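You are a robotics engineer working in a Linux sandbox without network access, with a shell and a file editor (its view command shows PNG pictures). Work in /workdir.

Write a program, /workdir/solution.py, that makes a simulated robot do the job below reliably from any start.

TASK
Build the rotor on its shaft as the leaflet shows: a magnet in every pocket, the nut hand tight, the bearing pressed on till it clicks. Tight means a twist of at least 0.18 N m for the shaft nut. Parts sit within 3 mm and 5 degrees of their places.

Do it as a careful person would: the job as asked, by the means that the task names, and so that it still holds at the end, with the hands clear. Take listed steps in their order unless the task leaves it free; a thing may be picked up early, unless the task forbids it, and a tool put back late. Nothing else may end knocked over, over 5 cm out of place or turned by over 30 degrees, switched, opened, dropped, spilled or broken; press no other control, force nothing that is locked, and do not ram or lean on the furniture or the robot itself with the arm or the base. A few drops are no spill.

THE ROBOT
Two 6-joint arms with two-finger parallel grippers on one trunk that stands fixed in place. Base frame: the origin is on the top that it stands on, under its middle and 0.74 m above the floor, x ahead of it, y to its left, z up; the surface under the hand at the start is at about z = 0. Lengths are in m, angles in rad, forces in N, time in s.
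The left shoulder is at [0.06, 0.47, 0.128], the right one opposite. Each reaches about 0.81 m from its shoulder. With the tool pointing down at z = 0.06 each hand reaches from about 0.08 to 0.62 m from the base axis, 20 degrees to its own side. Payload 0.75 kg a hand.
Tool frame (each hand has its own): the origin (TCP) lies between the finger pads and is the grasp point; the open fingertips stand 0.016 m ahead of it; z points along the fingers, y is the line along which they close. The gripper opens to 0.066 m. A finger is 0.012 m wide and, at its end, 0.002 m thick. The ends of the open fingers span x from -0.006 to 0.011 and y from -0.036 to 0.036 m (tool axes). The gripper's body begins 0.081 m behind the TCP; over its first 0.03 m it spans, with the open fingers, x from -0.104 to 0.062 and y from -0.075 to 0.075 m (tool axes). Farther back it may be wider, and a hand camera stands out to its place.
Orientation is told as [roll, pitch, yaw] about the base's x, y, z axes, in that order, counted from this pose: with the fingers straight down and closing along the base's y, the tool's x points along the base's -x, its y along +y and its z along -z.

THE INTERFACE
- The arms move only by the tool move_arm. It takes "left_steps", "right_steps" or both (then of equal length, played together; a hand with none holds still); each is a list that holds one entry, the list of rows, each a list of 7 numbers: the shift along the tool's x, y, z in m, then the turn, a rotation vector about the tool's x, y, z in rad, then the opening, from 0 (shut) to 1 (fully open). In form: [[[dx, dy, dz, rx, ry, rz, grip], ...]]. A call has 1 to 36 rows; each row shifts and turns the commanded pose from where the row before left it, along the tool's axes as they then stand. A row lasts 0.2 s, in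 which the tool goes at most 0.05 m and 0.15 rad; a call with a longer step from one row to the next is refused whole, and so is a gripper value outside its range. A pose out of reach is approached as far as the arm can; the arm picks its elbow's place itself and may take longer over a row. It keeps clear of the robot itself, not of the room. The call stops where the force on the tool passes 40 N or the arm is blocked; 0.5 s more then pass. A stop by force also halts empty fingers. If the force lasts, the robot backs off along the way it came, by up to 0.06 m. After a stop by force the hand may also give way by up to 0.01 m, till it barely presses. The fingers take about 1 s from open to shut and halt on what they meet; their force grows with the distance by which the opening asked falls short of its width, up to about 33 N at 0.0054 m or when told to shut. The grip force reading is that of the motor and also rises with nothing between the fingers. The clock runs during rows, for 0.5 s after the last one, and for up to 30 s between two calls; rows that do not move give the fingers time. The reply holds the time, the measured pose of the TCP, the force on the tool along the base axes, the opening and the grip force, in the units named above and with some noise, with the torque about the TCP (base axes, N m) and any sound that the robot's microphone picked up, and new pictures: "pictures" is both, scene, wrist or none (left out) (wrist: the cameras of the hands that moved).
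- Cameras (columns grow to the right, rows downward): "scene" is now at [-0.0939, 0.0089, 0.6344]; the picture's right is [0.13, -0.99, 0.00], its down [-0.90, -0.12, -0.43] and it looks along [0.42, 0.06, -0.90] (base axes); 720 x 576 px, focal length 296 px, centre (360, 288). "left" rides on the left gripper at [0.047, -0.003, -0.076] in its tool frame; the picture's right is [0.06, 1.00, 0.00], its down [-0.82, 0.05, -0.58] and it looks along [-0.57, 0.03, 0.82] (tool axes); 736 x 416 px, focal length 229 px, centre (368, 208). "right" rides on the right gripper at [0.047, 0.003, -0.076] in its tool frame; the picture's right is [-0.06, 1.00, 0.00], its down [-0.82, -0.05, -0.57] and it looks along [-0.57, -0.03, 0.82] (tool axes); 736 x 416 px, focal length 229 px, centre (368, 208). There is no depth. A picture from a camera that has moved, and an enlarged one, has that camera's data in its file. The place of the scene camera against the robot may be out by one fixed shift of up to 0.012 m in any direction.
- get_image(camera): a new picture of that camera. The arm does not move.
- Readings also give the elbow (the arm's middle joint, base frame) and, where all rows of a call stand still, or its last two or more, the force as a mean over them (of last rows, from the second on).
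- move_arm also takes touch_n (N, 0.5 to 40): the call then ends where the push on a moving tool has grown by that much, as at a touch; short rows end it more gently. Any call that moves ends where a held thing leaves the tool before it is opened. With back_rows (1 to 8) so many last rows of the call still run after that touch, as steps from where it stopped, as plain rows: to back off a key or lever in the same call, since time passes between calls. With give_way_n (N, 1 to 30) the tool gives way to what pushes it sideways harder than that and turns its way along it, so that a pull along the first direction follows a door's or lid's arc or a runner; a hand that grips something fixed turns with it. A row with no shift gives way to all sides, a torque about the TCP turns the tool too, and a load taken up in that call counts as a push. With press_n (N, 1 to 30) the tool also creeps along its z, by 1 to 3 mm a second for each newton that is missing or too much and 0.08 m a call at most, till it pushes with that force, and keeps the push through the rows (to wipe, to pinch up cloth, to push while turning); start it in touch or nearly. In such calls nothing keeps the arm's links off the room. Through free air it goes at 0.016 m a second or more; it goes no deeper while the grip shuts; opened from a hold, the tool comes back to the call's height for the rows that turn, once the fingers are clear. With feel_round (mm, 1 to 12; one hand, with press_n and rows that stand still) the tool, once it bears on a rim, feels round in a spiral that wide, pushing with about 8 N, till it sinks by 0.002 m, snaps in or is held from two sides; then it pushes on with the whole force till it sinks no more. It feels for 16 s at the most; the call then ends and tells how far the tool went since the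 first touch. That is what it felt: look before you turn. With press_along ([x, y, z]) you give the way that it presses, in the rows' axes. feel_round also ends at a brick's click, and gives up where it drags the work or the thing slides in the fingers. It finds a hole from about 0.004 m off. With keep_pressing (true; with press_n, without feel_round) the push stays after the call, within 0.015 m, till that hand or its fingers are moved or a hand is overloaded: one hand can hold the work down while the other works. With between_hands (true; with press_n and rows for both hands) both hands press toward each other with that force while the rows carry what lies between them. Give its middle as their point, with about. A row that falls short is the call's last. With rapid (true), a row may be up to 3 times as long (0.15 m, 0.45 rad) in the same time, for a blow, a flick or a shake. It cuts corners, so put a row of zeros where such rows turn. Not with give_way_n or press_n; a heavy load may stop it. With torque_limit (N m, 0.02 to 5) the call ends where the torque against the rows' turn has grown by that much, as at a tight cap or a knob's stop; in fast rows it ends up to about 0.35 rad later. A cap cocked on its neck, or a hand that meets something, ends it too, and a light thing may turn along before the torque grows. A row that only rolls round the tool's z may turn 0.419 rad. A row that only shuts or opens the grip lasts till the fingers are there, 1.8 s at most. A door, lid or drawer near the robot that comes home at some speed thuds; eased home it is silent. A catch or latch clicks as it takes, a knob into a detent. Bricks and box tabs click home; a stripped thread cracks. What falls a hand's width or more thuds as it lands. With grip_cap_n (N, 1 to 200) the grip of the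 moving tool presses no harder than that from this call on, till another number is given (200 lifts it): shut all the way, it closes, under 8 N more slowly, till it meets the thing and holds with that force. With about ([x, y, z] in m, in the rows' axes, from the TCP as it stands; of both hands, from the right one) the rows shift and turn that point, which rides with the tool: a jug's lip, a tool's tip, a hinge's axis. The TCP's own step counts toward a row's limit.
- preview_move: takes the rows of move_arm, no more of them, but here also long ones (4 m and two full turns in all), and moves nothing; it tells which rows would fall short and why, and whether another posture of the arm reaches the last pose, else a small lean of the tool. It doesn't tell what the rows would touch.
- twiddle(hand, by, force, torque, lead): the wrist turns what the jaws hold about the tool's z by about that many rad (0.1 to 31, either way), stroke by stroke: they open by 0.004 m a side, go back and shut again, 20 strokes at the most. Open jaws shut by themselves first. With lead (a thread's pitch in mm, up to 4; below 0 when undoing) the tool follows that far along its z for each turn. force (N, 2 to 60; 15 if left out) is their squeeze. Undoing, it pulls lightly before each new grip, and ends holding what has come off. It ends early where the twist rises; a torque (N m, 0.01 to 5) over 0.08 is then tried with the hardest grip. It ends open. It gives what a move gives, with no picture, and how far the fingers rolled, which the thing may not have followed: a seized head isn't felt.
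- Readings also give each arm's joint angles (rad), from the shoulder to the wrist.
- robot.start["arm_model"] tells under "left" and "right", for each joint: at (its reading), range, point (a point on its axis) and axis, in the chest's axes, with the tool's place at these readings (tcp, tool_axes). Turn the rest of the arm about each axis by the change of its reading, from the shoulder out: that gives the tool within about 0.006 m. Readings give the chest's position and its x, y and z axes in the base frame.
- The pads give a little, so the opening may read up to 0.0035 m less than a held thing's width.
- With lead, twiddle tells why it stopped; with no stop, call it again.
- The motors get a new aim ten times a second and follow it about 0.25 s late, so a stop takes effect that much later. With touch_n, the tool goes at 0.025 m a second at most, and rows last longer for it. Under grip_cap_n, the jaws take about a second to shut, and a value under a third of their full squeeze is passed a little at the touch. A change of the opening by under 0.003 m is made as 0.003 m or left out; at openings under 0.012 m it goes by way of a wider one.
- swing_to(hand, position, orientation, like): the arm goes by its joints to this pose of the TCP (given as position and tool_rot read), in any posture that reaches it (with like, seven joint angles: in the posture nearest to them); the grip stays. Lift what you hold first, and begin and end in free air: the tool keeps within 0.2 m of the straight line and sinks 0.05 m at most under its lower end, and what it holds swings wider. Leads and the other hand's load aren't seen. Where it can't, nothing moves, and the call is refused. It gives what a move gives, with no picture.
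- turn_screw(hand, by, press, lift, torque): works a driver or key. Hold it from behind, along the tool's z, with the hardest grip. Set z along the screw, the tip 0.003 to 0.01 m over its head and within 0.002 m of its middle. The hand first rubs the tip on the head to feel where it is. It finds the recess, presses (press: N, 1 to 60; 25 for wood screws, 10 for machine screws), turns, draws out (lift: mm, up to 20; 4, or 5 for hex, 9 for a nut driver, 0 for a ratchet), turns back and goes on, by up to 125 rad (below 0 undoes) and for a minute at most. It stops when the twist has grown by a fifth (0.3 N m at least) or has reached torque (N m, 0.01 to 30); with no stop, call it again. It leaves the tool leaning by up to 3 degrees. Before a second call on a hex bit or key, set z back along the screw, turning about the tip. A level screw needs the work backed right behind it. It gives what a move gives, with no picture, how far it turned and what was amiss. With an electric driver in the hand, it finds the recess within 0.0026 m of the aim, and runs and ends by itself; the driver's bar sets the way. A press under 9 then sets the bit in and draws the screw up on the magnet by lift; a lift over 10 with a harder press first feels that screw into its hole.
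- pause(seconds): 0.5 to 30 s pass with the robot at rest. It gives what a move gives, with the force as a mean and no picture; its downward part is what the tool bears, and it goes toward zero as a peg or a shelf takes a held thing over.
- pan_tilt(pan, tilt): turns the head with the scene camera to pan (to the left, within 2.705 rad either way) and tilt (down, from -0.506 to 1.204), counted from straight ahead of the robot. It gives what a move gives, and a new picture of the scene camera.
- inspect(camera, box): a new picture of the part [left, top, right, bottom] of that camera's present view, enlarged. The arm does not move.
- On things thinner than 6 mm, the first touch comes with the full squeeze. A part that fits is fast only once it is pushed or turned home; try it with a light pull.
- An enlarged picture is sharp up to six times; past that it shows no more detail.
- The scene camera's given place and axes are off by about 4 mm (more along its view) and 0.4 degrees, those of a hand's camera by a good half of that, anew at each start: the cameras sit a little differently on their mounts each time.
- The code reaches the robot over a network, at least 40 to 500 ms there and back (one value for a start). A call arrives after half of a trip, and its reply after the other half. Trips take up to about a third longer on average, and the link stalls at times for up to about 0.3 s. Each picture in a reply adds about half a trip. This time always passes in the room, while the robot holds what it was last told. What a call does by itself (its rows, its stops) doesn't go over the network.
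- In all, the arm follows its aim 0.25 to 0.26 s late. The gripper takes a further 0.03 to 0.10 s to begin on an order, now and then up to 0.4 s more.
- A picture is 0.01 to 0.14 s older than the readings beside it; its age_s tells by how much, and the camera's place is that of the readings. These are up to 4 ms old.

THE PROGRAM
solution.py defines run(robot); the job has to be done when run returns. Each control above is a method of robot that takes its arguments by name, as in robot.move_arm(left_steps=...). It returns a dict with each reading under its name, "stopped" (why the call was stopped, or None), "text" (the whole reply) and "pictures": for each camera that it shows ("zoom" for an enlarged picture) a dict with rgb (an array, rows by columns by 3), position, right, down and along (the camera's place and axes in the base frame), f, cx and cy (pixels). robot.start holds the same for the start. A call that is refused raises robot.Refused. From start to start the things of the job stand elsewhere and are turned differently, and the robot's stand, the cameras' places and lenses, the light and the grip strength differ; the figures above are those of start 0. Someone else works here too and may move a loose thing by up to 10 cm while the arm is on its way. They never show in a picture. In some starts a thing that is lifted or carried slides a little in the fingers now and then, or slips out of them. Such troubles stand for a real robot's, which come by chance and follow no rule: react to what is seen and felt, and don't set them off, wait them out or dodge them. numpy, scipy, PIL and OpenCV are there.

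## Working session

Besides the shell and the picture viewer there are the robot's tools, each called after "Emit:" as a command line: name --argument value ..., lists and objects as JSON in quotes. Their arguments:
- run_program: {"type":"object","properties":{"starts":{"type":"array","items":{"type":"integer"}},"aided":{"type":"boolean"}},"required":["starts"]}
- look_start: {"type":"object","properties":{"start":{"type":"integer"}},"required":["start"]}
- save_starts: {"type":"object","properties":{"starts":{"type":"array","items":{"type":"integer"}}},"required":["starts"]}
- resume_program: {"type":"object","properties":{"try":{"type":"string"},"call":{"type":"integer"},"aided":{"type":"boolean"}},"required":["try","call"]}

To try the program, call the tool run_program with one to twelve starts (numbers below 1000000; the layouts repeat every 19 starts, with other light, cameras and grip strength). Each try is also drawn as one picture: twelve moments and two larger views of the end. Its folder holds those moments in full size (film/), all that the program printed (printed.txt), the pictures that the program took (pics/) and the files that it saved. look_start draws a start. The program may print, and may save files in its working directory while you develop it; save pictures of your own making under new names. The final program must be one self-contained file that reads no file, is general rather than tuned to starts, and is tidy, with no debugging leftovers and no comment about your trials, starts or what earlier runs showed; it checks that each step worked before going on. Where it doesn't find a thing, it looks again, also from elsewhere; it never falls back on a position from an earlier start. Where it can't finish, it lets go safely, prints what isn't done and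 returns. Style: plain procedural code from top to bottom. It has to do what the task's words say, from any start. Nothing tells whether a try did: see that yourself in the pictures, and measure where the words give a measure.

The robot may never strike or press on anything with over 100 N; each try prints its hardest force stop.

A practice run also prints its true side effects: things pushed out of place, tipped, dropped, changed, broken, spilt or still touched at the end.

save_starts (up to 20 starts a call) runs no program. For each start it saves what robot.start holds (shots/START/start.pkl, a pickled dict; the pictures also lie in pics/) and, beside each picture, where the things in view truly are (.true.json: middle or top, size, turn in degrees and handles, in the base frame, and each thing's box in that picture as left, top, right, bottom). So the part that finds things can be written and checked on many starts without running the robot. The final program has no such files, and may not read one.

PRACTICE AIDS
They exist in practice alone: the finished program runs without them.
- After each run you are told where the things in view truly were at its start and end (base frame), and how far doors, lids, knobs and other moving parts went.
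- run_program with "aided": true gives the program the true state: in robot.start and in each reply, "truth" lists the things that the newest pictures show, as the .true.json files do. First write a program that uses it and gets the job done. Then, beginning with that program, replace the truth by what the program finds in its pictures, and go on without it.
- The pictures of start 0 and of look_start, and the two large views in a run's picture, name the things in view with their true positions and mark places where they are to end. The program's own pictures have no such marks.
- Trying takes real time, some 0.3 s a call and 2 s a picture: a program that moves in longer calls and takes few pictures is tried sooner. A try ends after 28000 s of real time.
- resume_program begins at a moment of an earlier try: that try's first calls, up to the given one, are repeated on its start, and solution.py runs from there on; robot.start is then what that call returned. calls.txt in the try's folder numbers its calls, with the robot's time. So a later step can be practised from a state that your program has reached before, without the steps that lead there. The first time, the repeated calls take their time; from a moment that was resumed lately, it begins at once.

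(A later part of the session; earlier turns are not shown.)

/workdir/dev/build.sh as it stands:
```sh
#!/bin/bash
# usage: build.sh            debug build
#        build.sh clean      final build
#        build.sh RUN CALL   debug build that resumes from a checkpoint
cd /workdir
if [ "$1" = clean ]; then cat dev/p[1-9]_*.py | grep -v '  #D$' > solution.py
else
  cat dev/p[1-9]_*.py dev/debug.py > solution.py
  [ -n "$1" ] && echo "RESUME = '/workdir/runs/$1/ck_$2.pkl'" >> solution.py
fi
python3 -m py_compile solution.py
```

View /tmp/ev.png

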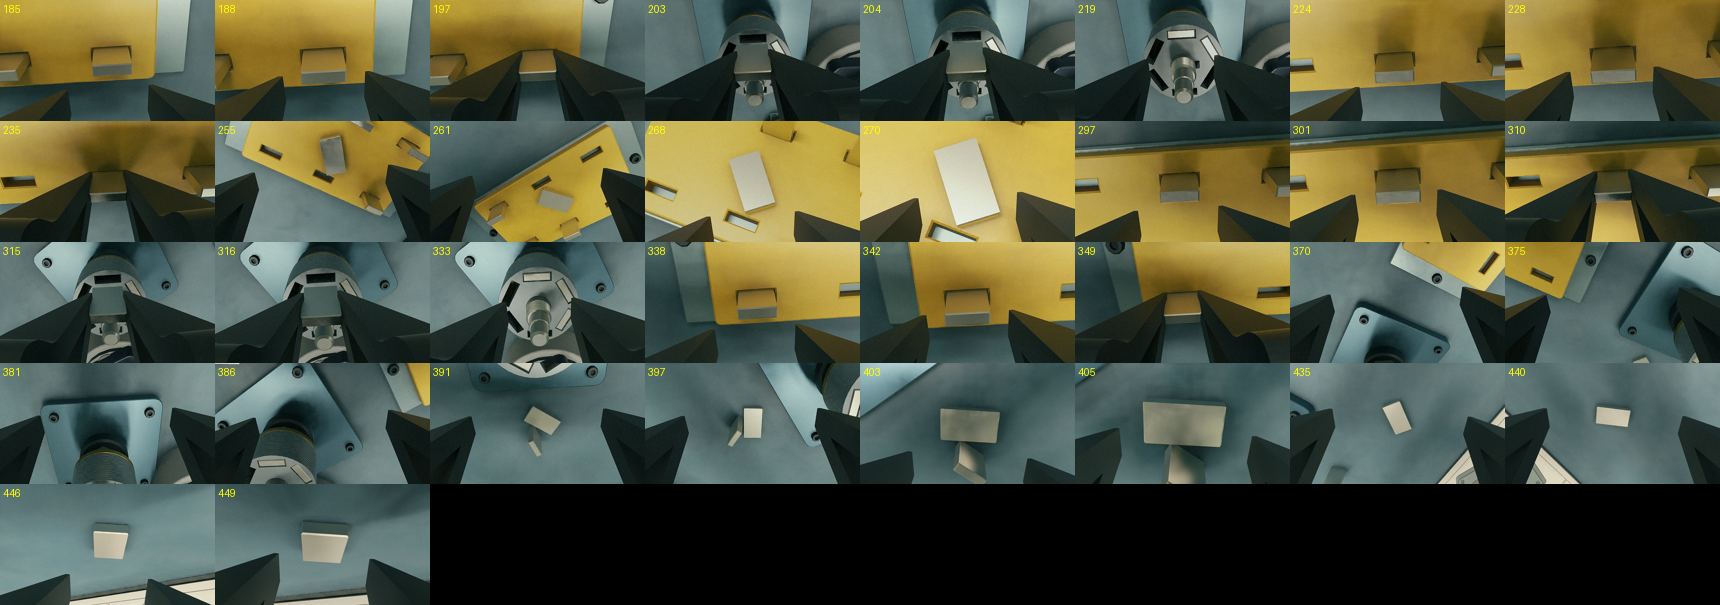

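```bash
cd /workdir && cat > solution.py <<'E'
def run(robot):
    s = robot.start
    print(s.get("stopped"), s.get("left_position"), s.get("right_position"), s.get("right_tool_rot"), s.get("right_wrist_force"), s.get("left_wrist_force"))
E
```

```text
(no output)
```

Emit:
resume_program --try "080_start1115" --call 422

```text
start 1115: the program ran to its end; ended at 708 s after 0 calls; force stops 0; side effects: none; picture: runs/082_start1115/film.png
truly, at the start (base frame, m): lamination stack middle [0.207, 0.055, 0.016], turned 51.0 degrees; brass end disc middle [0.065, 0.092, 0.017], turned -120.0 degrees; brass end disc middle [0.065, 0.188, 0.017], turned -40.0 degrees; magnet blank middle [0.072, -0.19, 0.02], turned -90.0 degrees; magnet blank middle [0.072, -0.24, 0.02], turned -90.0 degrees; magnet blank middle [0.072, -0.29, 0.02], turned -90.0 degrees; magnet blank middle [0.128, -0.19, 0.02], turned -90.0 degrees; magnet blank middle [0.128, -0.24, 0.02], turned -90.0 degrees; magnet blank middle [0.128, -0.29, 0.02], turned -90.0 degrees; shaft nut middle [0.211, -0.283, 0.005], turned -143.0 degrees; rotor bearing middle [0.228, -0.351, 0.005], turned -149.0 degrees; clipboard middle [0.365, 0.41, 0.009], turned -95.0 degrees; rotor leaflet middle [0.408, -0.009, 0.133], turned -84.0 degrees
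truly, at the end (base frame, m): lamination stack middle [0.1, -0.05, 0.066], turned -91.0 degrees; brass end disc middle [0.065, 0.092, 0.017], turned -120.0 degrees; magnet blank middle [0.203, -0.055, 0.016], turned -156.0 degrees; magnet blank middle [0.074, -0.291, 0.02], turned -90.0 degrees; magnet blank middle [0.234, 0.054, 0.003], turned -122.0 degrees; shaft nut middle [0.211, -0.283, 0.005], turned -143.0 degrees; rotor bearing middle [0.228, -0.351, 0.005], turned -149.0 degrees; clipboard middle [0.365, 0.41, 0.009], turned -95.0 degrees
None [0.2698, 0.4342, 0.2222] [0.269, -0.4459, 0.2177] [0.033, 0.019, 0.021] [0.1, 0.4, 0.0] [1.4, -1.0, 0.8]
```

Emit:
resume_program --try "080_start1115" --call 796

```text
start 1115: the program ran to its end; ended at 1368 s after 0 calls; force stops 0; side effects: none; picture: runs/083_start1115/film.png
truly, at the start (base frame, m): lamination stack middle [0.207, 0.055, 0.016], turned 51.0 degrees; brass end disc middle [0.065, 0.092, 0.017], turned -120.0 degrees; brass end disc middle [0.065, 0.188, 0.017], turned -40.0 degrees; magnet blank middle [0.072, -0.19, 0.02], turned -90.0 degrees; magnet blank middle [0.072, -0.24, 0.02], turned -90.0 degrees; magnet blank middle [0.072, -0.29, 0.02], turned -90.0 degrees; magnet blank middle [0.128, -0.19, 0.02], turned -90.0 degrees; magnet blank middle [0.128, -0.24, 0.02], turned -90.0 degrees; magnet blank middle [0.128, -0.29, 0.02], turned -90.0 degrees; shaft nut middle [0.211, -0.283, 0.005], turned -143.0 degrees; rotor bearing middle [0.228, -0.351, 0.005], turned -149.0 degrees; clipboard middle [0.365, 0.41, 0.009], turned -95.0 degrees; rotor leaflet middle [0.408, -0.009, 0.133], turned -84.0 degrees
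truly, at the end (base frame, m): lamination stack middle [0.1, -0.05, 0.066], turned -90.0 degrees; brass end disc middle [0.1, -0.05, 0.085], turned -88.0 degrees; magnet blank middle [0.083, -0.04, 0.066], turned -120.0 degrees; magnet blank middle [0.1, -0.029, 0.066], turned 0.0 degrees; magnet blank middle [0.118, -0.04, 0.066], turned 120.0 degrees; shaft nut middle [0.1, -0.05, 0.093], turned -113.0 degrees; rotor bearing middle [0.1, -0.05, 0.104], turned 91.0 degrees; clipboard middle [0.365, 0.41, 0.009], turned -95.0 degrees
None [0.2678, 0.4351, 0.2176] [0.2686, -0.4458, 0.2208] [0.015, 0.0, 0.016] [-1.1, 0.4, -1.2] [-0.3, -0.7, 0.2]
```

```bash
cd /workdir && grep -n "" runs/080_start1115/calls.txt | awk -F'[: ]' '{t=$3; d=t-p; p=t; if ($2>700) printf "%s:%s(%.1f) ", $2, substr($5,1,2), d}'; sed -n '/^def press_home/,/^$/p;/^def push/,/^$/p' dev/p8_mount.py; sed -n 232,300p dev/p8_mount.py
```

```text
701:mo(1.4) 702:in(0.1) 703:mo(8.0) 704:mo(2.2) 705:mo(1.4) 706:mo(7.7) 707:mo(1.8) 708:mo(1.2) 709:mo(1.4) 710:in(0.1) 711:mo(8.0) 712:mo(2.2) 713:mo(1.2) 714:mo(1.4) 715:mo(7.9) 716:mo(1.8) 717:mo(1.2) 718:mo(1.4) 719:in(0.1) 720:mo(8.0) 721:mo(2.2) 722:mo(1.2) 723:mo(1.4) 724:mo(7.7) 725:mo(7.7) 726:mo(5.6) 727:mo(1.2) 728:mo(1.4) 729:in(0.1) 730:mo(8.0) 731:mo(2.2) 732:mo(1.4) 733:mo(4.6) 734:mo(1.4) 735:mo(1.4) 736:mo(1.4) 737:mo(1.4) 738:mo(1.5) 739:mo(1.4) 740:mo(1.4) 741:mo(1.4) 742:mo(1.4) 743:mo(1.2) 744:mo(1.4) 745:mo(1.2) 746:mo(1.2) 747:mo(2.0) 748:mo(1.8) 749:mo(3.5) 750:sw(0.8) 751:mo(2.0) 752:in(0.1) 753:mo(1.2) 754:mo(1.8) 755:mo(1.2) 756:in(0.1) 757:mo(1.4) 758:mo(1.1) 759:mo(1.3) 760:mo(1.2) 761:mo(1.4) 762:in(0.1) 763:mo(1.9) 764:mo(2.1) 765:mo(4.6) 766:mo(1.2) 767:in(0.1) 768:mo(1.3) 769:mo(1.2) 770:mo(1.2) 771:mo(1.2) 772:mo(1.2) 773:mo(1.2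) 774:mo(1.9) 775:mo(1.8) 776:mo(1.2) 777:mo(1.4) 778:mo(1.8) 779:in(0.1) 780:mo(1.2) 781:mo(1.5) 782:mo(1.4) 783:mo(1.6) 784:mo(1.2) 785:mo(1.2) 786:mo(1.2) 787:mo(1.2) 788:mo(1.4) 789:mo(1.4) 790:mo(1.4) 791:mo(1.5) 792:mo(1.2) 793:mo(1.2) 794:mo(1.6) 795:mo(1.0) 796:mo(3.6) def press_home(job):
    """Presses on the bearing's inner ring with the fingertips, harder and harder. Tells whether it has clicked."""
    on_top = over_shaft(job, BEARING_CATCH + A_BEARING.height)
    solids = obstacles(job, at_height(job.stand, BEARING_SEAT))
    options = [(arm, T @ pose((-0.0035, 0, 0))) for arm in job.arms for T in turned(on_top, range(0, 360, 20))]
    worths = [merit(room(arm, T, 0.044, solids)) + 0.01 * (arm is job.last) - 0.002 * abs(roll(arm, T) - arm.joints[5])
              for arm, T in options]
    arm, T = options[np.argmax(worths)]
    use(job, arm)
    travel(arm, shifted(T, 0.02 * UP))
    set_opening(arm, 0.0145)
    settle(arm, shifted(T, 0.02 * UP), (1, 2, 1), 4)
    glide(arm, shifted(T, 0.002 * UP), 0.6)
    for force in range(6, 35, 4):
        pressed = push(arm, T, force)
        state(arm, 'push %d' % force, T)  #D
        if arm.clicked or not pressed or force_on(arm)[2] > 31:
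            break
    let_go(arm, 0.0145)
    return any(hand.clicked for hand in job.arms)

        log('stroke', stroke, 'z %.1f left %.1f' % (z / MM, left / MM))  #D
        relax(arm)
        set_opening(arm, open_for(A_NUT))
        if tight:
            let_go(arm, open_for(A_NUT))
            if z > NUT_SEAT + 0.004:
                raise Trouble("the nut binds before it is down")
            print("The nut is tightened with %.2f N m." % last_twist)
            return
    raise Trouble("the nut does not get tight")


def press_home(job):
    """Presses on the bearing's inner ring with the fingertips, harder and harder. Tells whether it has clicked."""
    on_top = over_shaft(job, BEARING_CATCH + A_BEARING.height)
    solids = obstacles(job, at_height(job.stand, BEARING_SEAT))
    options = [(arm, T @ pose((-0.0035, 0, 0))) for arm in job.arms for T in turned(on_top, range(0, 360, 20))]
    worths = [merit(room(arm, T, 0.044, solids)) + 0.01 * (arm is job.last) - 0.002 * abs(roll(arm, T) - arm.joints[5])
              for arm, T in options]
    arm, T = options[np.argmax(worths)]
    use(job, arm)
    travel(arm, shifted(T, 0.02 * UP))
    set_opening(arm, 0.0145)
    settle(arm, shifted(T, 0.02 * UP), (1, 2, 1), 4)
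    glide(arm, shifted(T, 0.002 * UP), 0.6)
    for force in range(6, 35, 4):
        pressed = push(arm, T, force)
        state(arm, 'push %d' % force, T)  #D
        if arm.clicked or not pressed or force_on(arm)[2] > 31:
            break
    let_go(arm, 0.0145)
    return any(hand.clicked for hand in job.arms)
```

```bash
cd /workdir && dev/build.sh clean && md5sum solution.py && sed -n 85,142p dev/p4_arm.py; sed -n 236,310p dev/p4_arm.py; grep -l swing_to runs/07[6-9]_*/calls.txt runs/080_*/calls.txt | wc -l; grep -c swing_to runs/080_*/calls.txt
```

```text
e27ea5d4d47340e4537346edc2331d5c  solution.py

def force_on(arm):
    return arm.reply.get(arm.name + "_mean force", arm.reply[arm.name + "_wrist_force"])


def command(arm, aims, rest=2, **options):
    """Takes the commanded pose through the given read poses, a row for each, and then rests.
    Rows are rounded as the robot takes them, so that the commanded pose stays known."""
    steps = []
    for aim in aims:
        whole = inv(arm.aim) @ aim
        for left in range(int(max(norm(whole[:3, 3]) / 0.049, norm(rotvec(whole)) / 0.147)) + 1, 0, -1):
            whole = inv(arm.aim) @ aim
            steps.append(np.r_[np.round(whole[:3, 3] / left, 4), np.round(rotvec(whole) / left, 3)])
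            arm.aim = arm.aim @ pose(steps[-1][:3], rot(steps[-1][3:]))
    rows = [[*map(float, step), float(np.clip(arm.opening / FULL_GAP, 0, 1))] for step in steps + [np.zeros(6)] * rest]
    for k in range(0, len(rows), 36):
        reply = arm.robot.move_arm(**{arm.name + "_steps": [rows[k:k + 36]]}, **options)
        take_readings(arm, reply)
        if reply["stopped"]:
            arm.aim = arm.read
            if arm.opening == 0 and "left the tool" in reply["text"]:
                raise Slipped
            return False
        if "as far as the arm can" in reply["text"]:
            arm.aim = forward(arm, arm.joints + arm.lag.mean(0))[0]
            return False
    return True


def line(arm, A, B, stride):
    """Poses on the straight way from A to B. The tool turns the way that its last joint allows."""
    turn = wrap(bearing(arm, B) - bearing(arm, A)) - joints_for(arm, B)[5] + joints_for(arm, A)[5]
    swing = rotvec(rz(-turn) @ B[:3, :3] @ A[:3, :3].T)
    shift = B[:3, 3] - A[:3, 3]
    count = int(max(norm(shift) / stride, (abs(turn) + norm(swing)) / 0.125)) + 1
    shares = np.arange(1, count + 1) / count
    return [pose(A[:3, 3] + s * shift, rz(s * turn) @ rot(s * swing) @ A[:3, :3]) for s in shares]


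def hand_pose(position, yaw):
    """The tool with its fingers straight down. At yaw 0 its camera is on the side of -x."""
    return pose(position, rz(yaw) @ FINGERS_DOWN)


def aim_anew(arm, aim):
    """Names the commanded pose outright, so that it is known again."""
    angles = Rotation.from_matrix(aim[:3, :3] @ FINGERS_DOWN).as_euler("xyz")
    posture = [*map(float, arm.reply[arm.name + "_joint angles"])]
    reply = arm.robot.swing_to(hand=arm.name, position=aim[:3, 3].tolist(), orientation=angles.tolist(), like=posture)
    take_readings(arm, reply)
    arm.aim = arm.read if reply["stopped"] else aim


def learn_lag(arm, goal, sense):
    """Learns from how far the joints, last turned in this sense, have stayed short of the goal. A joint that
    trails in free air by more than any lag explains shows that the commanded pose is not where it was thought."""
    rates = np.where(np.array([[-1], [1]]) == sense, 0.8, 0.3 * np.abs(sense))

def spare_reach(arm, T):
    return STRETCH - norm(apply(T, (0, 0, -WRIST)) - arm.shift - arm.points[1])


def within_reach(arm, T):
    """The pose, drawn toward the shoulder if need be."""
    while spare_reach(arm, T) < 0.005:
        T = shifted(T, rz(bearing(arm, T)) @ (-0.003, 0, 0))
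    return T


def at_height(T, z):
    return shifted(T, (z - T[2, 3]) * UP)


def is_tilted(T):
    """Whether the fingers are far from pointing straight down."""
    return np.pi - lean(T) > 12 * DEG


def is_at(arm, T, slack):
    return norm(difference(T, arm.tool) * np.repeat((1, 0.1), 3)) < slack


def cross(arm, T):
    """Through free air to the pose: on a straight line or, with tilted fingers, by an even turn of all joints."""
    if not is_tilted(arm.tool) and not is_tilted(T):
        return move(arm, T)
    goal = joints_for(arm, T)
    count = int(np.abs(goal - arm.joints).max() / 0.07) + 2
    return drive(arm, list(np.linspace(arm.joints, goal, count)[1:]))


def gets_to(arm, T):
    """Up, across and down to the pose. After a stop it tries again from higher up, and by way of
    the open middle where the robot's own body is in the way. Tells whether the hand got there."""
    for height in CRUISE + 0.035 * (is_tilted(arm.tool) or is_tilted(T)) + np.array([0, 0.025, 0.05]):
        if "robot's body" in arm.reply["text"] and arm.tool[2, 3] > 0.15:
            command(arm, [shifted(arm.read, 0.04 * unit(arm.read[:3, 3] * (1, 1, 0) + (0.05, 0, 0)) + 0.015 * UP)])
            cross(arm, hand_pose((0.24, 0.15 * arm.side, 0.21), 0))
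        start, end = (within_reach(arm, at_height(P, max(height, P[2, 3]))) for P in (arm.tool, T))
        if arm.tool[2, 3] < height - 0.01 and not move(arm, start, 0.02, rest=0, learn=False) and arm.reply["stopped"]:
            continue
        if not cross(arm, end) and (arm.reply["stopped"] or not is_at(arm, end, 0.03)):
            continue
        if norm(end[:3, 3] - T[:3, 3]) < 0.001 or move(arm, T, 0.02):
            return True
        if not arm.reply["stopped"]:
            return is_at(arm, T, 0.012)
    if arm.reply["stopped"]:
        raise Trouble("something is in the %s hand's way" % arm.name)
    return False


def travel(arm, T):
    if not gets_to(arm, T):
        raise Trouble("the %s arm does not reach far enough" % arm.name)


def park(arm):
    place = hand_pose((0.27, 0.44 * arm.side, 0.22), 0)
    if norm(arm.tool[:3, 3] - place[:3, 3]) > 0.04:
        travel(arm, place)


def set_opening(arm, gap):
    arm.opening = gap
    with suppress(Slipped):
        command(arm, [], rest=3)


43
runs/080_start1113/calls.txt:2
runs/080_start1114/calls.txt:1
runs/080_start1115/calls.txt:1
runs/080_start1116/calls.txt:1
runs/080_start1117/calls.txt:2
runs/080_start1118/calls.txt:1
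runs/080_start1119/calls.txt:2
runs/080_start1120/calls.txt:2
runs/080_start1121/calls.txt:2
runs/080_start1122/calls.txt:0
runs/080_start1123/calls.txt:2
runs/080_start1124/calls.txt:2
```

```bash
cd /workdir && ls runs/0[4-8]*/log.txt | wc -l; grep -H '>>' runs/0[4-8]*/log.txt | sed -E 's/^[^>]*>> *//; s/[-0-9.]+/N/g' | cut -c1-130 | sort | uniq -c | sort -rn | head -14; grep -l -iE '>>.*(force on|passed|overload)' runs/0[4-8]*/log.txt
```

```text
72
     62 move_arm ['heard: snap']
     36 move_arm ['stopped in row N (right hand): the torque grew by the amount asked; the commanded pose is now the measured one']
     22 move_arm ['stopped in row N (left hand): the torque grew by the amount asked; the commanded pose is now the measured one']
     19 move_arm ['heard: thud']
     15 move_arm ['heard: thud', 'stopped in row N (right hand): the held thing left the tool; the commanded pose is now the measured one'
     12 move_arm ['stopped in row N (left hand): the held thing left the tool; the commanded pose is now the measured one']
      5 move_arm ['heard: thud', 'stopped in row N (left hand): the held thing left the tool; the commanded pose is now the measured one']
      4 move_arm ['stopped in row N (right hand): the held thing left the tool; the commanded pose is now the measured one']
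      3 move_arm ["right hand out of reach, approached as far as the arm can: row N (row N: the arm would meet the robot's body; short by 
      2 move_arm ['stopped in row N (left hand): the force on the tool passed its limit at N N (the readings are from after the stop); the
      1 move_arm ['stopped in row N (right hand): the force on the tool passed its limit at N N (the readings are from after the stop); th
      1 move_arm ['heard: thud, thud']
      1 move_arm ["left hand out of reach, approached as far as the arm can: row N (row N: the arm would meet the robot's body; short by N
runs/040_start110/log.txt
runs/040_start96/log.txt
runs/052_start131/log.txt
```

```bash
cd /workdir && for f in runs/040_start110 runs/040_start96 runs/052_start131; do echo "== $f"; grep -B4 -A2 'force on the tool passed' $f/log.txt | cut -c1-190; done; sed -n 186,232p dev/p4_arm.py
```

```text
== runs/040_start110
[465   689s]    glide z 132.3 [-0.8  0.4  3.1  0.1  0.2 -0.1] F [0.59, 1.37, 0.99] gap 23.1
[466   690s]    glide z 120.1 [-0.5 -1.  -4.3 -0.4  0.2 -0.1] F [-0.17, 0.16, 0.85] gap 23.1
[467   692s]    glide z 119.9 [-0.6  0.7  0.3  0.   0.2 -0.1] F [-0.01, 0.96, 0.01] gap 23.1
[468   693s]    over z 119.9 [ 0.3  0.3  0.3 -0.  -0.  -0. ] F [-0.25, -1.02, -0.63] gap 23.1
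[469   694s]    >> move_arm ['stopped in row 3 (right hand): the force on the tool passed its limit at 40 N (the readings are from after the stop); the commanded pose is now the measured one
[469   694s]    lower 96.5 z 117.6 [-0.2  1.2  2.5  0.2 -0.   0.2] F [0.5, 0.7, -0.1] gap 23.1
[470   696s]    lower 96.0 z 116.4 [-0.   0.6  1.8  0.3  0.4 -0.1] F [0.87, 2.34, 4.93] gap 23.1
== runs/040_start96
[496   748s]    glide z 129.4 [ 0.3  0.2  1.8 -0.1  0.  -0.1] F [0.72, -1.82, 0.73] gap 23.2
[497   749s]    glide z 123.6 [ 0.3 -0.2  0.7  0.2  0.1 -0.1] F [0.03, 0.29, 1.01] gap 23.2
[498   750s]    glide z 117.5 [ 0.4  0.2 -0.5  0.   0.  -0.1] F [0.51, -2.16, 0.58] gap 23.2
[498   750s]    over z 117.5 [ 0.4  0.2 -0.5  0.   0.  -0.1] F [0.51, -2.16, 0.58] gap 23.2
[499   752s]    >> move_arm ['stopped in row 4 (left hand): the force on the tool passed its limit at 40 N (the readings are from after the stop); the commanded pose is now the measured one'
[499   752s]    lower 96.5 z 113.9 [-0.7  0.1  0.4  0.   0.  -0.2] F [-7.73, 12.45, 7.16] gap 23.2
[499   752s] reached 96.9
== runs/052_start131
[496   819s]    glide z 125.3 [ 1.1  1.1 -0.  -0.  -0.1  0.1] F [-0.22, -0.53, 0.58] gap 36.1
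[497   820s]    glide z 121.7 [ 1.5  0.6  0.8 -0.2 -0.1  0.1] F [0.42, -0.18, 1.07] gap 36.1
[498   822s]    glide z 116.2 [-0.3  0.3 -0.3 -0.2 -0.1  0.1] F [-0.12, 0.08, 1.15] gap 36.1
[499   824s]    gripped z 115.2 [ 0.4 -0.  -1.3 -0.2 -0.1  0.1] F [0.19, 0.81, 3.14] gap 23.1
[500   826s]    >> move_arm ['stopped in row 11 (left hand): the force on the tool passed its limit at 40 N (the readings are from after the stop); the commanded pose is now the measured one
[500   826s]    turned 69 twist 0.01 z 115.3 [   0.2   -0.1    1.9   -0.3    0.6 -163.7] F [-0.6, -0.2, 2.1] gap 23.1
[501   828s] tighten j6 -64.8 -0.04 0.0231
        if not drive(arm, [arm.joints + step]):
            break
    return False


def glide(arm, T, slack):
    """On to the pose along its z in short steps, each of which corrects the one before.
    Tells whether the way was free."""
    rise = (arm.tool[:3, 3] - T[:3, 3]) @ -T[:3, 2]
    for left in np.linspace(rise, 0, max(1, round(rise / 0.0045)) + 1)[1:]:
        step, lag = shifted(T, -left * T[:3, 2]), arm.lag.copy()
        done = move(arm, step)
        state(arm, 'glide', step)  #D
        short, force = (step[:3, 3] - arm.tool[:3, 3]) @ T[:3, 2], force_on(arm)[2]
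        if arm.reply["stopped"] or (short > 0.002 and force > 12) or (short > 0.005 and (force > 7 or not done)):
            arm.lag = lag
            return False
    if slack:
        settle(arm, T, (slack, 1.5, 0.8), 4)
    return True


def touch_down(arm, T, way, beyond):
    """Nears the pose along the way in short steps, till the tool bears on something or is that far beyond.
    Tells whether it bears."""
    if move(arm, shifted(T, -0.012 * way), 0.005):
        settle(arm, shifted(T, -0.012 * way), (1.2, 2, 1), 4)
    free = min(force_on(arm)[2], 1)
    for depth in np.arange(-0.009, beyond, 0.003):
        if arm.reply["stopped"]:
            return True
        step = shifted(T, depth * way)
        move(arm, step, 0.003, learn=False, rest=3)
        state(arm, 'touch', step)  #D
        if force_on(arm)[2] - free > (4 if depth > -0.004 else 8):
            return True
    return False


def push(arm, T, force):
    """Stays at the pose and bears down with that force."""
    joints = joints_for(arm, T)
    return drive(arm, [joints - force * forward(arm, joints + arm.offsets)[1][2] / STIFFNESS], rest=3, learn=False)


def relax(arm):
    """Takes the strain off the arm, whether or not it still holds anything."""
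```

Emit:
run_program --starts '[1125,1126,1127,1128,1129,1130,1131,1132,1133,1134,1135,1136]'

```text
start 1125: the program ran to its end; ended at 1188 s after 602 calls; force stops 0; side effects: none; picture: runs/084_start1125/film.png
truly, at the start (base frame, m): lamination stack middle [0.266, 0.173, 0.016], turned -23.0 degrees; brass end disc middle [0.115, 0.092, 0.017], turned -120.0 degrees; brass end disc middle [0.114, 0.186, 0.017], turned -31.0 degrees; magnet blank middle [0.122, -0.19, 0.02], turned -90.0 degrees; magnet blank middle [0.122, -0.24, 0.02], turned -90.0 degrees; magnet blank middle [0.122, -0.29, 0.02], turned -90.0 degrees; magnet blank middle [0.178, -0.19, 0.02], turned -90.0 degrees; magnet blank middle [0.178, -0.24, 0.02], turned -90.0 degrees; magnet blank middle [0.178, -0.29, 0.02], turned -90.0 degrees; shaft nut middle [0.005, -0.171, 0.005], turned 32.0 degrees; rotor bearing middle [0.21, -0.387, 0.005], turned -22.0 degrees; clipboard middle [0.415, 0.41, 0.009], turned -95.0 degrees; rotor leaflet middle [0.406, -0.131, 0.133], turned -82.0 degrees
truly, at the end (base frame, m): lamination stack middle [0.15, -0.05, 0.066], turned -90.0 degrees; brass end disc middle [0.15, -0.05, 0.047], turned -91.0 degrees; brass end disc middle [0.15, -0.05, 0.085], turned -90.0 degrees; shaft nut middle [0.15, -0.05, 0.092], turned 91.0 degrees; rotor bearing middle [0.15, -0.05, 0.104], turned 47.0 degrees; clipboard middle [0.415, 0.41, 0.009], turned -95.0 degrees; rotor leaflet middle [0.406, -0.131, 0.133], turned -82.0 degrees
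The nut is tightened with 0.33 N m.
The bearing is home, with a click.

start 1126: the program ran to its end; ended at 914 s after 557 calls; force stops 0; side effects: none; picture: runs/084_start1126/film.png
truly, at the start (base frame, m): lamination stack middle [0.314, 0.156, 0.016], turned -104.0 degrees; brass end disc middle [0.215, 0.142, 0.017], turned -120.0 degrees; brass end disc middle [0.215, 0.238, 0.017], turned -40.0 degrees; magnet blank middle [0.222, -0.14, 0.02], turned -90.0 degrees; magnet blank middle [0.222, -0.19, 0.02], turned -90.0 degrees; magnet blank middle [0.222, -0.24, 0.02], turned -90.0 degrees; magnet blank middle [0.278, -0.14, 0.02], turned -90.0 degrees; magnet blank middle [0.278, -0.19, 0.02], turned -90.0 degrees; magnet blank middle [0.278, -0.24, 0.02], turned -90.0 degrees; shaft nut middle [0.377, -0.166, 0.005], turned -46.0 degrees; rotor bearing middle [0.111, -0.039, 0.005], turned -93.0 degrees; rotor leaflet middle [0.539, -0.092, 0.133], turned -91.0 degrees
truly, at the end (base frame, m): lamination stack middle [0.25, 0.0, 0.066], turned -87.0 degrees; brass end disc middle [0.25, 0.0, 0.085], turned -91.0 degrees; brass end disc middle [0.25, 0.0, 0.047], turned -87.0 degrees; rotor bearing middle [0.25, 0.0, 0.104], turned 137.0 degrees; clipboard middle [0.515, 0.46, 0.009], turned -95.0 degrees
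The nut is tightened with 0.34 N m.
The bearing is home, with a click.

start 1127: the program ran to its end; ended at 1050 s after 610 calls; force stops 0; side effects: none; picture: runs/084_start1127/film.png
truly, at the start (base frame, m): lamination stack middle [0.322, 0.294, 0.016], turned 86.0 degrees; brass end disc middle [0.215, 0.192, 0.017], turned -120.0 degrees; brass end disc middle [0.215, 0.288, 0.017], turned -40.0 degrees; magnet blank middle [0.222, -0.09, 0.02], turned -90.0 degrees; magnet blank middle [0.222, -0.14, 0.02], turned -90.0 degrees; magnet blank middle [0.222, -0.19, 0.02], turned -90.0 degrees; magnet blank middle [0.278, -0.09, 0.02], turned -90.0 degrees; magnet blank middle [0.278, -0.14, 0.02], turned -90.0 degrees; magnet blank middle [0.278, -0.19, 0.02], turned -90.0 degrees; shaft nut middle [0.169, 0.038, 0.005], turned -69.0 degrees; rotor bearing middle [0.092, -0.017, 0.005], turned 52.0 degrees; rotor leaflet middle [0.513, -0.041, 0.133], turned -101.0 degrees
truly, at the end (base frame, m): lamination stack middle [0.25, 0.05, 0.066], turned -91.0 degrees; brass end disc middle [0.25, 0.05, 0.047], turned -91.0 degrees; brass end disc middle [0.25, 0.05, 0.085], turned -91.0 degrees; rotor bearing middle [0.25, 0.05, 0.104], turned -108.0 degrees; clipboard middle [0.515, 0.51, 0.009], turned -95.0 degrees
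The nut is tightened with 0.41 N m.
The bearing is home, with a click.

start 1128: the program ran to its end; ended at 1780 s after 935 calls; force stops 0; side effects: none; picture: runs/084_start1128/film.png
truly, at the start (base frame, m): lamination stack middle [0.298, 0.123, 0.016], turned 42.0 degrees; brass end disc middle [0.164, 0.194, 0.017], turned -117.0 degrees; brass end disc middle [0.167, 0.287, 0.017], turned -42.0 degrees; magnet blank middle [0.172, -0.09, 0.02], turned -90.0 degrees; magnet blank middle [0.172, -0.14, 0.02], turned -90.0 degrees; magnet blank middle [0.172, -0.19, 0.02], turned -90.0 degrees; magnet blank middle [0.228, -0.09, 0.02], turned -90.0 degrees; magnet blank middle [0.228, -0.14, 0.02], turned -90.0 degrees; magnet blank middle [0.228, -0.19, 0.02], turned -90.0 degrees; shaft nut middle [0.302, -0.104, 0.005], turned -170.0 degrees; rotor bearing middle [0.089, -0.001, 0.005], turned 179.0 degrees; rotor leaflet middle [0.486, 0.044, 0.133], turned -91.0 degrees
truly, at the end (base frame, m): lamination stack middle [0.2, 0.05, 0.066], turned -88.0 degrees; brass end disc middle [0.2, 0.05, 0.085], turned -92.0 degrees; brass end disc middle [0.2, 0.05, 0.047], turned -88.0 degrees; shaft nut middle [0.2, 0.05, 0.092], turned 43.0 degrees; rotor bearing middle [0.2, 0.05, 0.104], turned 17.0 degrees; clipboard middle [0.465, 0.51, 0.009], turned -95.0 degrees
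The nut is tightened with 0.35 N m.
The bearing is home, with a click.

start 1129: the program ran to its end; ended at 1092 s after 661 calls; force stops 0; side effects: none; picture: runs/084_start1129/film.png
truly, at the start (base frame, m): lamination stack middle [0.316, 0.062, 0.016], turned 76.0 degrees; brass end disc middle [0.165, 0.092, 0.017], turned -120.0 degrees; brass end disc middle [0.165, 0.188, 0.017], turned -40.0 degrees; magnet blank middle [0.172, -0.19, 0.02], turned -90.0 degrees; magnet blank middle [0.172, -0.24, 0.02], turned -90.0 degrees; magnet blank middle [0.172, -0.29, 0.02], turned -90.0 degrees; magnet blank middle [0.228, -0.19, 0.02], turned -90.0 degrees; magnet blank middle [0.228, -0.24, 0.02], turned -90.0 degrees; magnet blank middle [0.228, -0.29, 0.02], turned -90.0 degrees; shaft nut middle [0.282, -0.114, 0.005], turned -85.0 degrees; rotor bearing middle [0.28, -0.017, 0.005], turned 103.0 degrees; rotor leaflet middle [0.477, -0.124, 0.133], turned -88.0 degrees
truly, at the end (base frame, m): lamination stack middle [0.2, -0.05, 0.066], turned -87.0 degrees; brass end disc middle [0.2, -0.05, 0.085], turned -91.0 degrees; brass end disc middle [0.2, -0.05, 0.047], turned -91.0 degrees; shaft nut middle [0.2, -0.05, 0.092], turned 165.0 degrees; rotor bearing middle [0.2, -0.05, 0.104], turned -58.0 degrees; clipboard middle [0.465, 0.41, 0.009], turned -95.0 degrees; rotor leaflet middle [0.477, -0.124, 0.133], turned -88.0 degrees
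The nut is tightened with 0.33 N m.
The bearing is home, with a click.

start 1130: the program ran to its end; ended at 1095 s after 552 calls; force stops 0; side effects: none; picture: runs/084_start1130/film.png
truly, at the start (base frame, m): lamination stack middle [0.207, 0.169, 0.016], turned 51.0 degrees; brass end disc middle [0.115, 0.092, 0.017], turned -120.0 degrees; brass end disc middle [0.115, 0.188, 0.017], turned -40.0 degrees; magnet blank middle [0.122, -0.19, 0.02], turned -90.0 degrees; magnet blank middle [0.122, -0.24, 0.02], turned -90.0 degrees; magnet blank middle [0.122, -0.29, 0.02], turned -90.0 degrees; magnet blank middle [0.178, -0.19, 0.02], turned -90.0 degrees; magnet blank middle [0.178, -0.24, 0.02], turned -90.0 degrees; magnet blank middle [0.178, -0.29, 0.02], turned -90.0 degrees; shaft nut middle [0.259, -0.305, 0.005], turned -159.0 degrees; rotor bearing middle [0.217, 0.019, 0.005], turned 178.0 degrees; rotor leaflet middle [0.412, -0.137, 0.133], turned -83.0 degrees
truly, at the end (base frame, m): lamination stack middle [0.15, -0.05, 0.066], turned -91.0 degrees; brass end disc middle [0.15, -0.05, 0.085], turned -91.0 degrees; brass end disc middle [0.15, -0.05, 0.047], turned -90.0 degrees; shaft nut middle [0.15, -0.05, 0.092], turned 26.0 degrees; rotor bearing middle [0.15, -0.05, 0.104], turned 178.0 degrees; clipboard middle [0.415, 0.41, 0.009], turned -95.0 degrees; rotor leaflet middle [0.412, -0.137, 0.133], turned -83.0 degrees
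The nut is tightened with 0.36 N m.
The bearing is home, with a click.

start 1131: the program ran to its end; ended at 979 s after 593 calls; force stops 0; side effects: none; picture: runs/084_start1131/film.png
truly, at the start (base frame, m): lamination stack middle [0.217, 0.071, 0.016], turned -43.0 degrees; brass end disc middle [0.115, 0.092, 0.017], turned -120.0 degrees; brass end disc middle [0.115, 0.188, 0.017], turned -40.0 degrees; magnet blank middle [0.122, -0.19, 0.02], turned -90.0 degrees; magnet blank middle [0.122, -0.24, 0.02], turned -90.0 degrees; magnet blank middle [0.122, -0.29, 0.02], turned -90.0 degrees; magnet blank middle [0.178, -0.19, 0.02], turned -90.0 degrees; magnet blank middle [0.178, -0.24, 0.02], turned -90.0 degrees; magnet blank middle [0.178, -0.29, 0.02], turned -90.0 degrees; shaft nut middle [0.232, -0.106, 0.005], turned 83.0 degrees; rotor bearing middle [0.063, -0.128, 0.005], turned 157.0 degrees; clipboard middle [0.415, 0.41, 0.009], turned -95.0 degrees
truly, at the end (base frame, m): lamination stack middle [0.15, -0.05, 0.066], turned -90.0 degrees; brass end disc middle [0.15, -0.05, 0.085], turned -92.0 degrees; brass end disc middle [0.15, -0.05, 0.047], turned -90.0 degrees; rotor bearing middle [0.15, -0.05, 0.104], turned 67.0 degrees; clipboard middle [0.415, 0.41, 0.009], turned -95.0 degrees
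The nut is tightened with 0.34 N m.
The bearing is home, with a click.

start 1132: the program ran to its end; ended at 867 s after 548 calls; force stops 0; side effects: none; picture: runs/084_start1132/film.png
truly, at the start (base frame, m): lamination stack middle [0.322, 0.172, 0.016], turned 25.0 degrees; brass end disc middle [0.213, 0.141, 0.017], turned -123.0 degrees; brass end disc middle [0.215, 0.238, 0.017], turned -40.0 degrees; magnet blank middle [0.222, -0.14, 0.02], turned -90.0 degrees; magnet blank middle [0.222, -0.19, 0.02], turned -90.0 degrees; magnet blank middle [0.222, -0.24, 0.02], turned -90.0 degrees; magnet blank middle [0.278, -0.14, 0.02], turned -90.0 degrees; magnet blank middle [0.278, -0.19, 0.02], turned -90.0 degrees; magnet blank middle [0.278, -0.24, 0.02], turned -90.0 degrees; shaft nut middle [0.411, -0.149, 0.005], turned 109.0 degrees; rotor bearing middle [0.058, -0.182, 0.005], turned 168.0 degrees; rotor leaflet middle [0.558, 0.004, 0.133], turned -89.0 degrees
truly, at the end (base frame, m): lamination stack middle [0.25, 0.0, 0.066], turned -90.0 degrees; brass end disc middle [0.25, 0.0, 0.085], turned -92.0 degrees; brass end disc middle [0.25, 0.0, 0.047], turned -89.0 degrees; rotor bearing middle [0.25, 0.0, 0.104], turned 88.0 degrees; clipboard middle [0.515, 0.46, 0.009], turned -95.0 degrees
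The nut is tightened with 0.33 N m.
The bearing is home, with a click.

start 1133: the program ran to its end; ended at 1213 s after 601 calls; force stops 0; side effects: none; picture: runs/084_start1133/film.png
truly, at the start (base frame, m): lamination stack middle [0.173, 0.155, 0.016], turned -168.0 degrees; brass end disc middle [0.065, 0.142, 0.017], turned -120.0 degrees; brass end disc middle [0.065, 0.24, 0.017], turned -40.0 degrees; magnet blank middle [0.072, -0.14, 0.02], turned -90.0 degrees; magnet blank middle [0.072, -0.19, 0.02], turned -90.0 degrees; magnet blank middle [0.072, -0.24, 0.02], turned -90.0 degrees; magnet blank middle [0.128, -0.14, 0.02], turned -90.0 degrees; magnet blank middle [0.128, -0.19, 0.02], turned -90.0 degrees; magnet blank middle [0.128, -0.24, 0.02], turned -90.0 degrees; shaft nut middle [0.002, 0.114, 0.005], turned 83.0 degrees; rotor bearing middle [0.241, -0.244, 0.005], turned -166.0 degrees; clipboard middle [0.365, 0.46, 0.009], turned -95.0 degrees; rotor leaflet middle [0.381, 0.015, 0.133], turned -86.0 degrees
truly, at the end (base frame, m): lamination stack middle [0.1, 0.0, 0.066], turned -92.0 degrees; brass end disc middle [0.1, 0.0, 0.085], turned -91.0 degrees; brass end disc middle [0.1, 0.0, 0.047], turned -92.0 degrees; shaft nut middle [0.1, 0.0, 0.092], turned -17.0 degrees; rotor bearing middle [0.1, 0.0, 0.104], turned 105.0 degrees; clipboard middle [0.365, 0.46, 0.009], turned -95.0 degrees; rotor leaflet middle [0.381, 0.015, 0.133], turned -86.0 degrees
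The nut is tightened with 0.34 N m.
The bearing is home, with a click.

start 1134: the program ran to its end; ended at 1622 s after 764 calls; force stops 0; side effects: none; picture: runs/084_start1134/film.png
truly, at the start (base frame, m): lamination stack middle [0.206, 0.055, 0.016], turned 51.0 degrees; brass end disc middle [0.065, 0.092, 0.017], turned -120.0 degrees; brass end disc middle [0.065, 0.188, 0.017], turned -40.0 degrees; magnet blank middle [0.072, -0.19, 0.02], turned -90.0 degrees; magnet blank middle [0.072, -0.24, 0.02], turned -90.0 degrees; magnet blank middle [0.072, -0.29, 0.02], turned -90.0 degrees; magnet blank middle [0.128, -0.19, 0.02], turned -90.0 degrees; magnet blank middle [0.128, -0.24, 0.02], turned -90.0 degrees; magnet blank middle [0.128, -0.29, 0.02], turned -90.0 degrees; shaft nut middle [0.211, -0.283, 0.005], turned -143.0 degrees; rotor bearing middle [0.228, -0.351, 0.005], turned -149.0 degrees; clipboard middle [0.365, 0.41, 0.009], turned -95.0 degrees
truly, at the end (base frame, m): lamination stack middle [0.1, -0.05, 0.066], turned -90.0 degrees; brass end disc middle [0.065, 0.092, 0.017], turned -120.0 degrees; brass end disc middle [0.1, -0.05, 0.047], turned -90.0 degrees; magnet blank middle [0.056, -0.039, 0.015], turned 12.0 degrees; magnet blank middle [0.072, -0.24, 0.02], turned -90.0 degrees; magnet blank middle [0.072, -0.29, 0.02], turned -90.0 degrees; magnet blank middle [0.128, -0.19, 0.02], turned -90.0 degrees; magnet blank middle [0.128, -0.24, 0.02], turned -90.0 degrees; magnet blank middle [0.128, -0.29, 0.02], turned -90.0 degrees; shaft nut middle [0.211, -0.283, 0.005], turned -143.0 degrees; rotor bearing middle [0.228, -0.351, 0.005], turned -149.0 degrees; clipboard middle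 [0.365, 0.41, 0.009], turned -95.0 degrees
Not done: magnet 1, magnet 2, magnet 3, magnet 4, magnet 5, magnet 6, second disc, nut, tightening the nut, bearing - the magnet is not to be seen where a hand can get it

start 1135: the program ran to its end; ended at 1148 s after 666 calls; force stops 0; side effects: none; picture: runs/084_start1135/film.png
truly, at the start (base frame, m): lamination stack middle [0.274, 0.128, 0.016], turned -19.0 degrees; brass end disc middle [0.165, 0.092, 0.017], turned -120.0 degrees; brass end disc middle [0.165, 0.188, 0.017], turned -40.0 degrees; magnet blank middle [0.172, -0.19, 0.02], turned -90.0 degrees; magnet blank middle [0.172, -0.24, 0.02], turned -90.0 degrees; magnet blank middle [0.172, -0.29, 0.02], turned -90.0 degrees; magnet blank middle [0.228, -0.19, 0.02], turned -90.0 degrees; magnet blank middle [0.228, -0.24, 0.02], turned -90.0 degrees; magnet blank middle [0.228, -0.29, 0.02], turned -90.0 degrees; shaft nut middle [0.14, 0.022, 0.005], turned -144.0 degrees; rotor bearing middle [0.335, -0.379, 0.005], turned -127.0 degrees; clipboard middle [0.465, 0.41, 0.009], turned -95.0 degrees; rotor leaflet middle [0.452, -0.073, 0.133], turned -95.0 degrees
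truly, at the end (base frame, m): lamination stack middle [0.2, -0.05, 0.066], turned -92.0 degrees; brass end disc middle [0.2, -0.05, 0.085], turned -91.0 degrees; brass end disc middle [0.2, -0.05, 0.047], turned -93.0 degrees; shaft nut middle [0.2, -0.05, 0.092], turned 44.0 degrees; rotor bearing middle [0.2, -0.05, 0.104], turned -158.0 degrees; clipboard middle [0.465, 0.41, 0.009], turned -95.0 degrees; rotor leaflet middle [0.452, -0.073, 0.133], turned -95.0 degrees
The nut is tightened with 0.38 N m.
The bearing is home, with a click.

start 1136: the program ran to its end; ended at 1364 s after 684 calls; force stops 0; side effects: none; picture: runs/084_start1136/film.png
truly, at the start (base frame, m): lamination stack middle [0.357, 0.018, 0.016], turned 147.0 degrees; brass end disc middle [0.215, 0.142, 0.017], turned -120.0 degrees; brass end disc middle [0.215, 0.238, 0.017], turned -40.0 degrees; magnet blank middle [0.222, -0.14, 0.02], turned -90.0 degrees; magnet blank middle [0.222, -0.19, 0.02], turned -90.0 degrees; magnet blank middle [0.222, -0.24, 0.02], turned -90.0 degrees; magnet blank middle [0.278, -0.14, 0.02], turned -90.0 degrees; magnet blank middle [0.278, -0.19, 0.02], turned -90.0 degrees; magnet blank middle [0.278, -0.24, 0.02], turned -90.0 degrees; shaft nut middle [0.368, -0.286, 0.005], turned 49.0 degrees; rotor bearing middle [0.119, -0.108, 0.005], turned 40.0 degrees; rotor leaflet middle [0.535, 0.067, 0.133], turned -95.0 degrees
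truly, at the end (base frame, m): lamination stack middle [0.25, 0.0, 0.066], turned -90.0 degrees; brass end disc middle [0.25, 0.0, 0.085], turned -88.0 degrees; brass end disc middle [0.25, 0.0, 0.047], turned -90.0 degrees; magnet blank middle [0.232, -0.01, 0.066], turned -60.0 degrees; magnet blank middle [0.268, -0.01, 0.066], turned 60.0 degrees; magnet blank middle [0.25, 0.021, 0.066], turned 1.0 degrees; magnet blank middle [0.25, -0.021, 0.066], turned 0.0 degrees; magnet blank middle [0.268, 0.01, 0.066], turned -60.0 degrees; magnet blank middle [0.232, 0.01, 0.066], turned -120.0 degrees; shaft nut middle [0.25, 0.0, 0.092], turned 163.0 degrees; rotor bearing middle [0.25, 0.0, 0.104], turned -46.0 degrees; clipboard middle [0.515, 0.46, 0.009], turned -95.0 degrees
The nut is tightened with 0.34 N m.
The bearing is home, with a click.
```

```bash
cd /workdir && md5sum solution.py && ls dev && ls runs | tail -15 && cat dev/pockets.py
```

```text
e27ea5d4d47340e4537346edc2331d5c  solution.py
build.sh
check.py
dbg.py
debug.py
events.py
exp.sh
lg.sh
lib.py
looks.py
mont.py
off.py
old
p1_geom.py
p2_models.py
p3_vision.py
p4_arm.py
p5_look.py
p6_plan.py
p7_handle.py
p8_mount.py
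p9_a_astray.py
p9_z_run.py
pockets.py
probe.py
rl.sh
show.py
strip.py
sub.py
sum.sh
survey.py
081_start1115
082_start1115
083_start1115
084_start1125
084_start1126
084_start1127
084_start1128
084_start1129
084_start1130
084_start1131
084_start1132
084_start1133
084_start1134
084_start1135
084_start1136
import sys, glob, json, numpy as np
from PIL import Image, ImageDraw
tiles=[]; ends=[]
for r in sorted(glob.glob('runs/'+sys.argv[1])):
    pics=sorted(glob.glob(r+'/pics/*_zoom.json'))
    info=[]
    for p in pics:
        j=json.load(open(p)); im=Image.open(p[:-4]+'png').convert('RGB')
        if j['position'][2]>0.45: continue
        w,h=im.size; d=np.array(j['along'])+(w/2-j['cx'])/j['f']*np.array(j['right'])+(h/2-j['cy'])/j['f']*np.array(j['down'])
        o=np.array(j['position']); hit=o+d*(0.075-o[2])/d[2]
        a=np.array(im)[h//4:3*h//4, w//2-h//4:w//2+h//4].astype(float)
        info.append((p,hit,np.mean(a[...,0]>1.3*a[...,2]),o[2],im))
    if not info: print('no pictures',r); continue
    k=int(r.split('start')[1])%19
    stand=np.mean([t['centre'] for t in json.load(open('shots/%d/pics/000_scene.true.json'%k))['things'] if 'magnet' in t['name']] or [info[-1][1]-(0,0.19,0)],0)+(0,0.19,0)
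    c=[i for i in info if np.linalg.norm(i[1][:2]-stand[:2])<0.05 and i[2]<0.06 and i[3]>0.19]
    if not c:
        print('none',r,stand,[(i[0][-13:-10],round(i[2],2),round(i[3],2)) for i in info if np.linalg.norm(i[1][:2]-stand[:2])<0.05][-30:]); continue
    p,_,_,_,im=c[-1]
    w,h=im.size; t=im.crop((w//2-h//2-20,0,w//2+h//2+20,h)).resize((380,346)); ImageDraw.Draw(t).text((4,4),r[5:]+' '+p.split('/')[-1][:3],fill='yellow'); tiles.append(t)
    e=Image.open(sorted(glob.glob(r+'/film/*.png'))[-1]).convert('RGB'); W,H=e.size
    e=e.crop((int(W*.2),int(H*.2),int(W*.8),int(H*.7))).resize((500,333)); ImageDraw.Draw(e).text((4,4),r[5:],fill='yellow'); ends.append(e)
for name,ts,cols in (('/tmp/pockets.png',tiles,4),('/tmp/ends.png',ends,3)):
    w,h=ts[0].size; M=Image.new('RGB',(w*cols,h*((len(ts)+cols-1)//cols)))
    for k,t in enumerate(ts): M.paste(t,(k%cols*w,k//cols*h))
    M.save(name)
```

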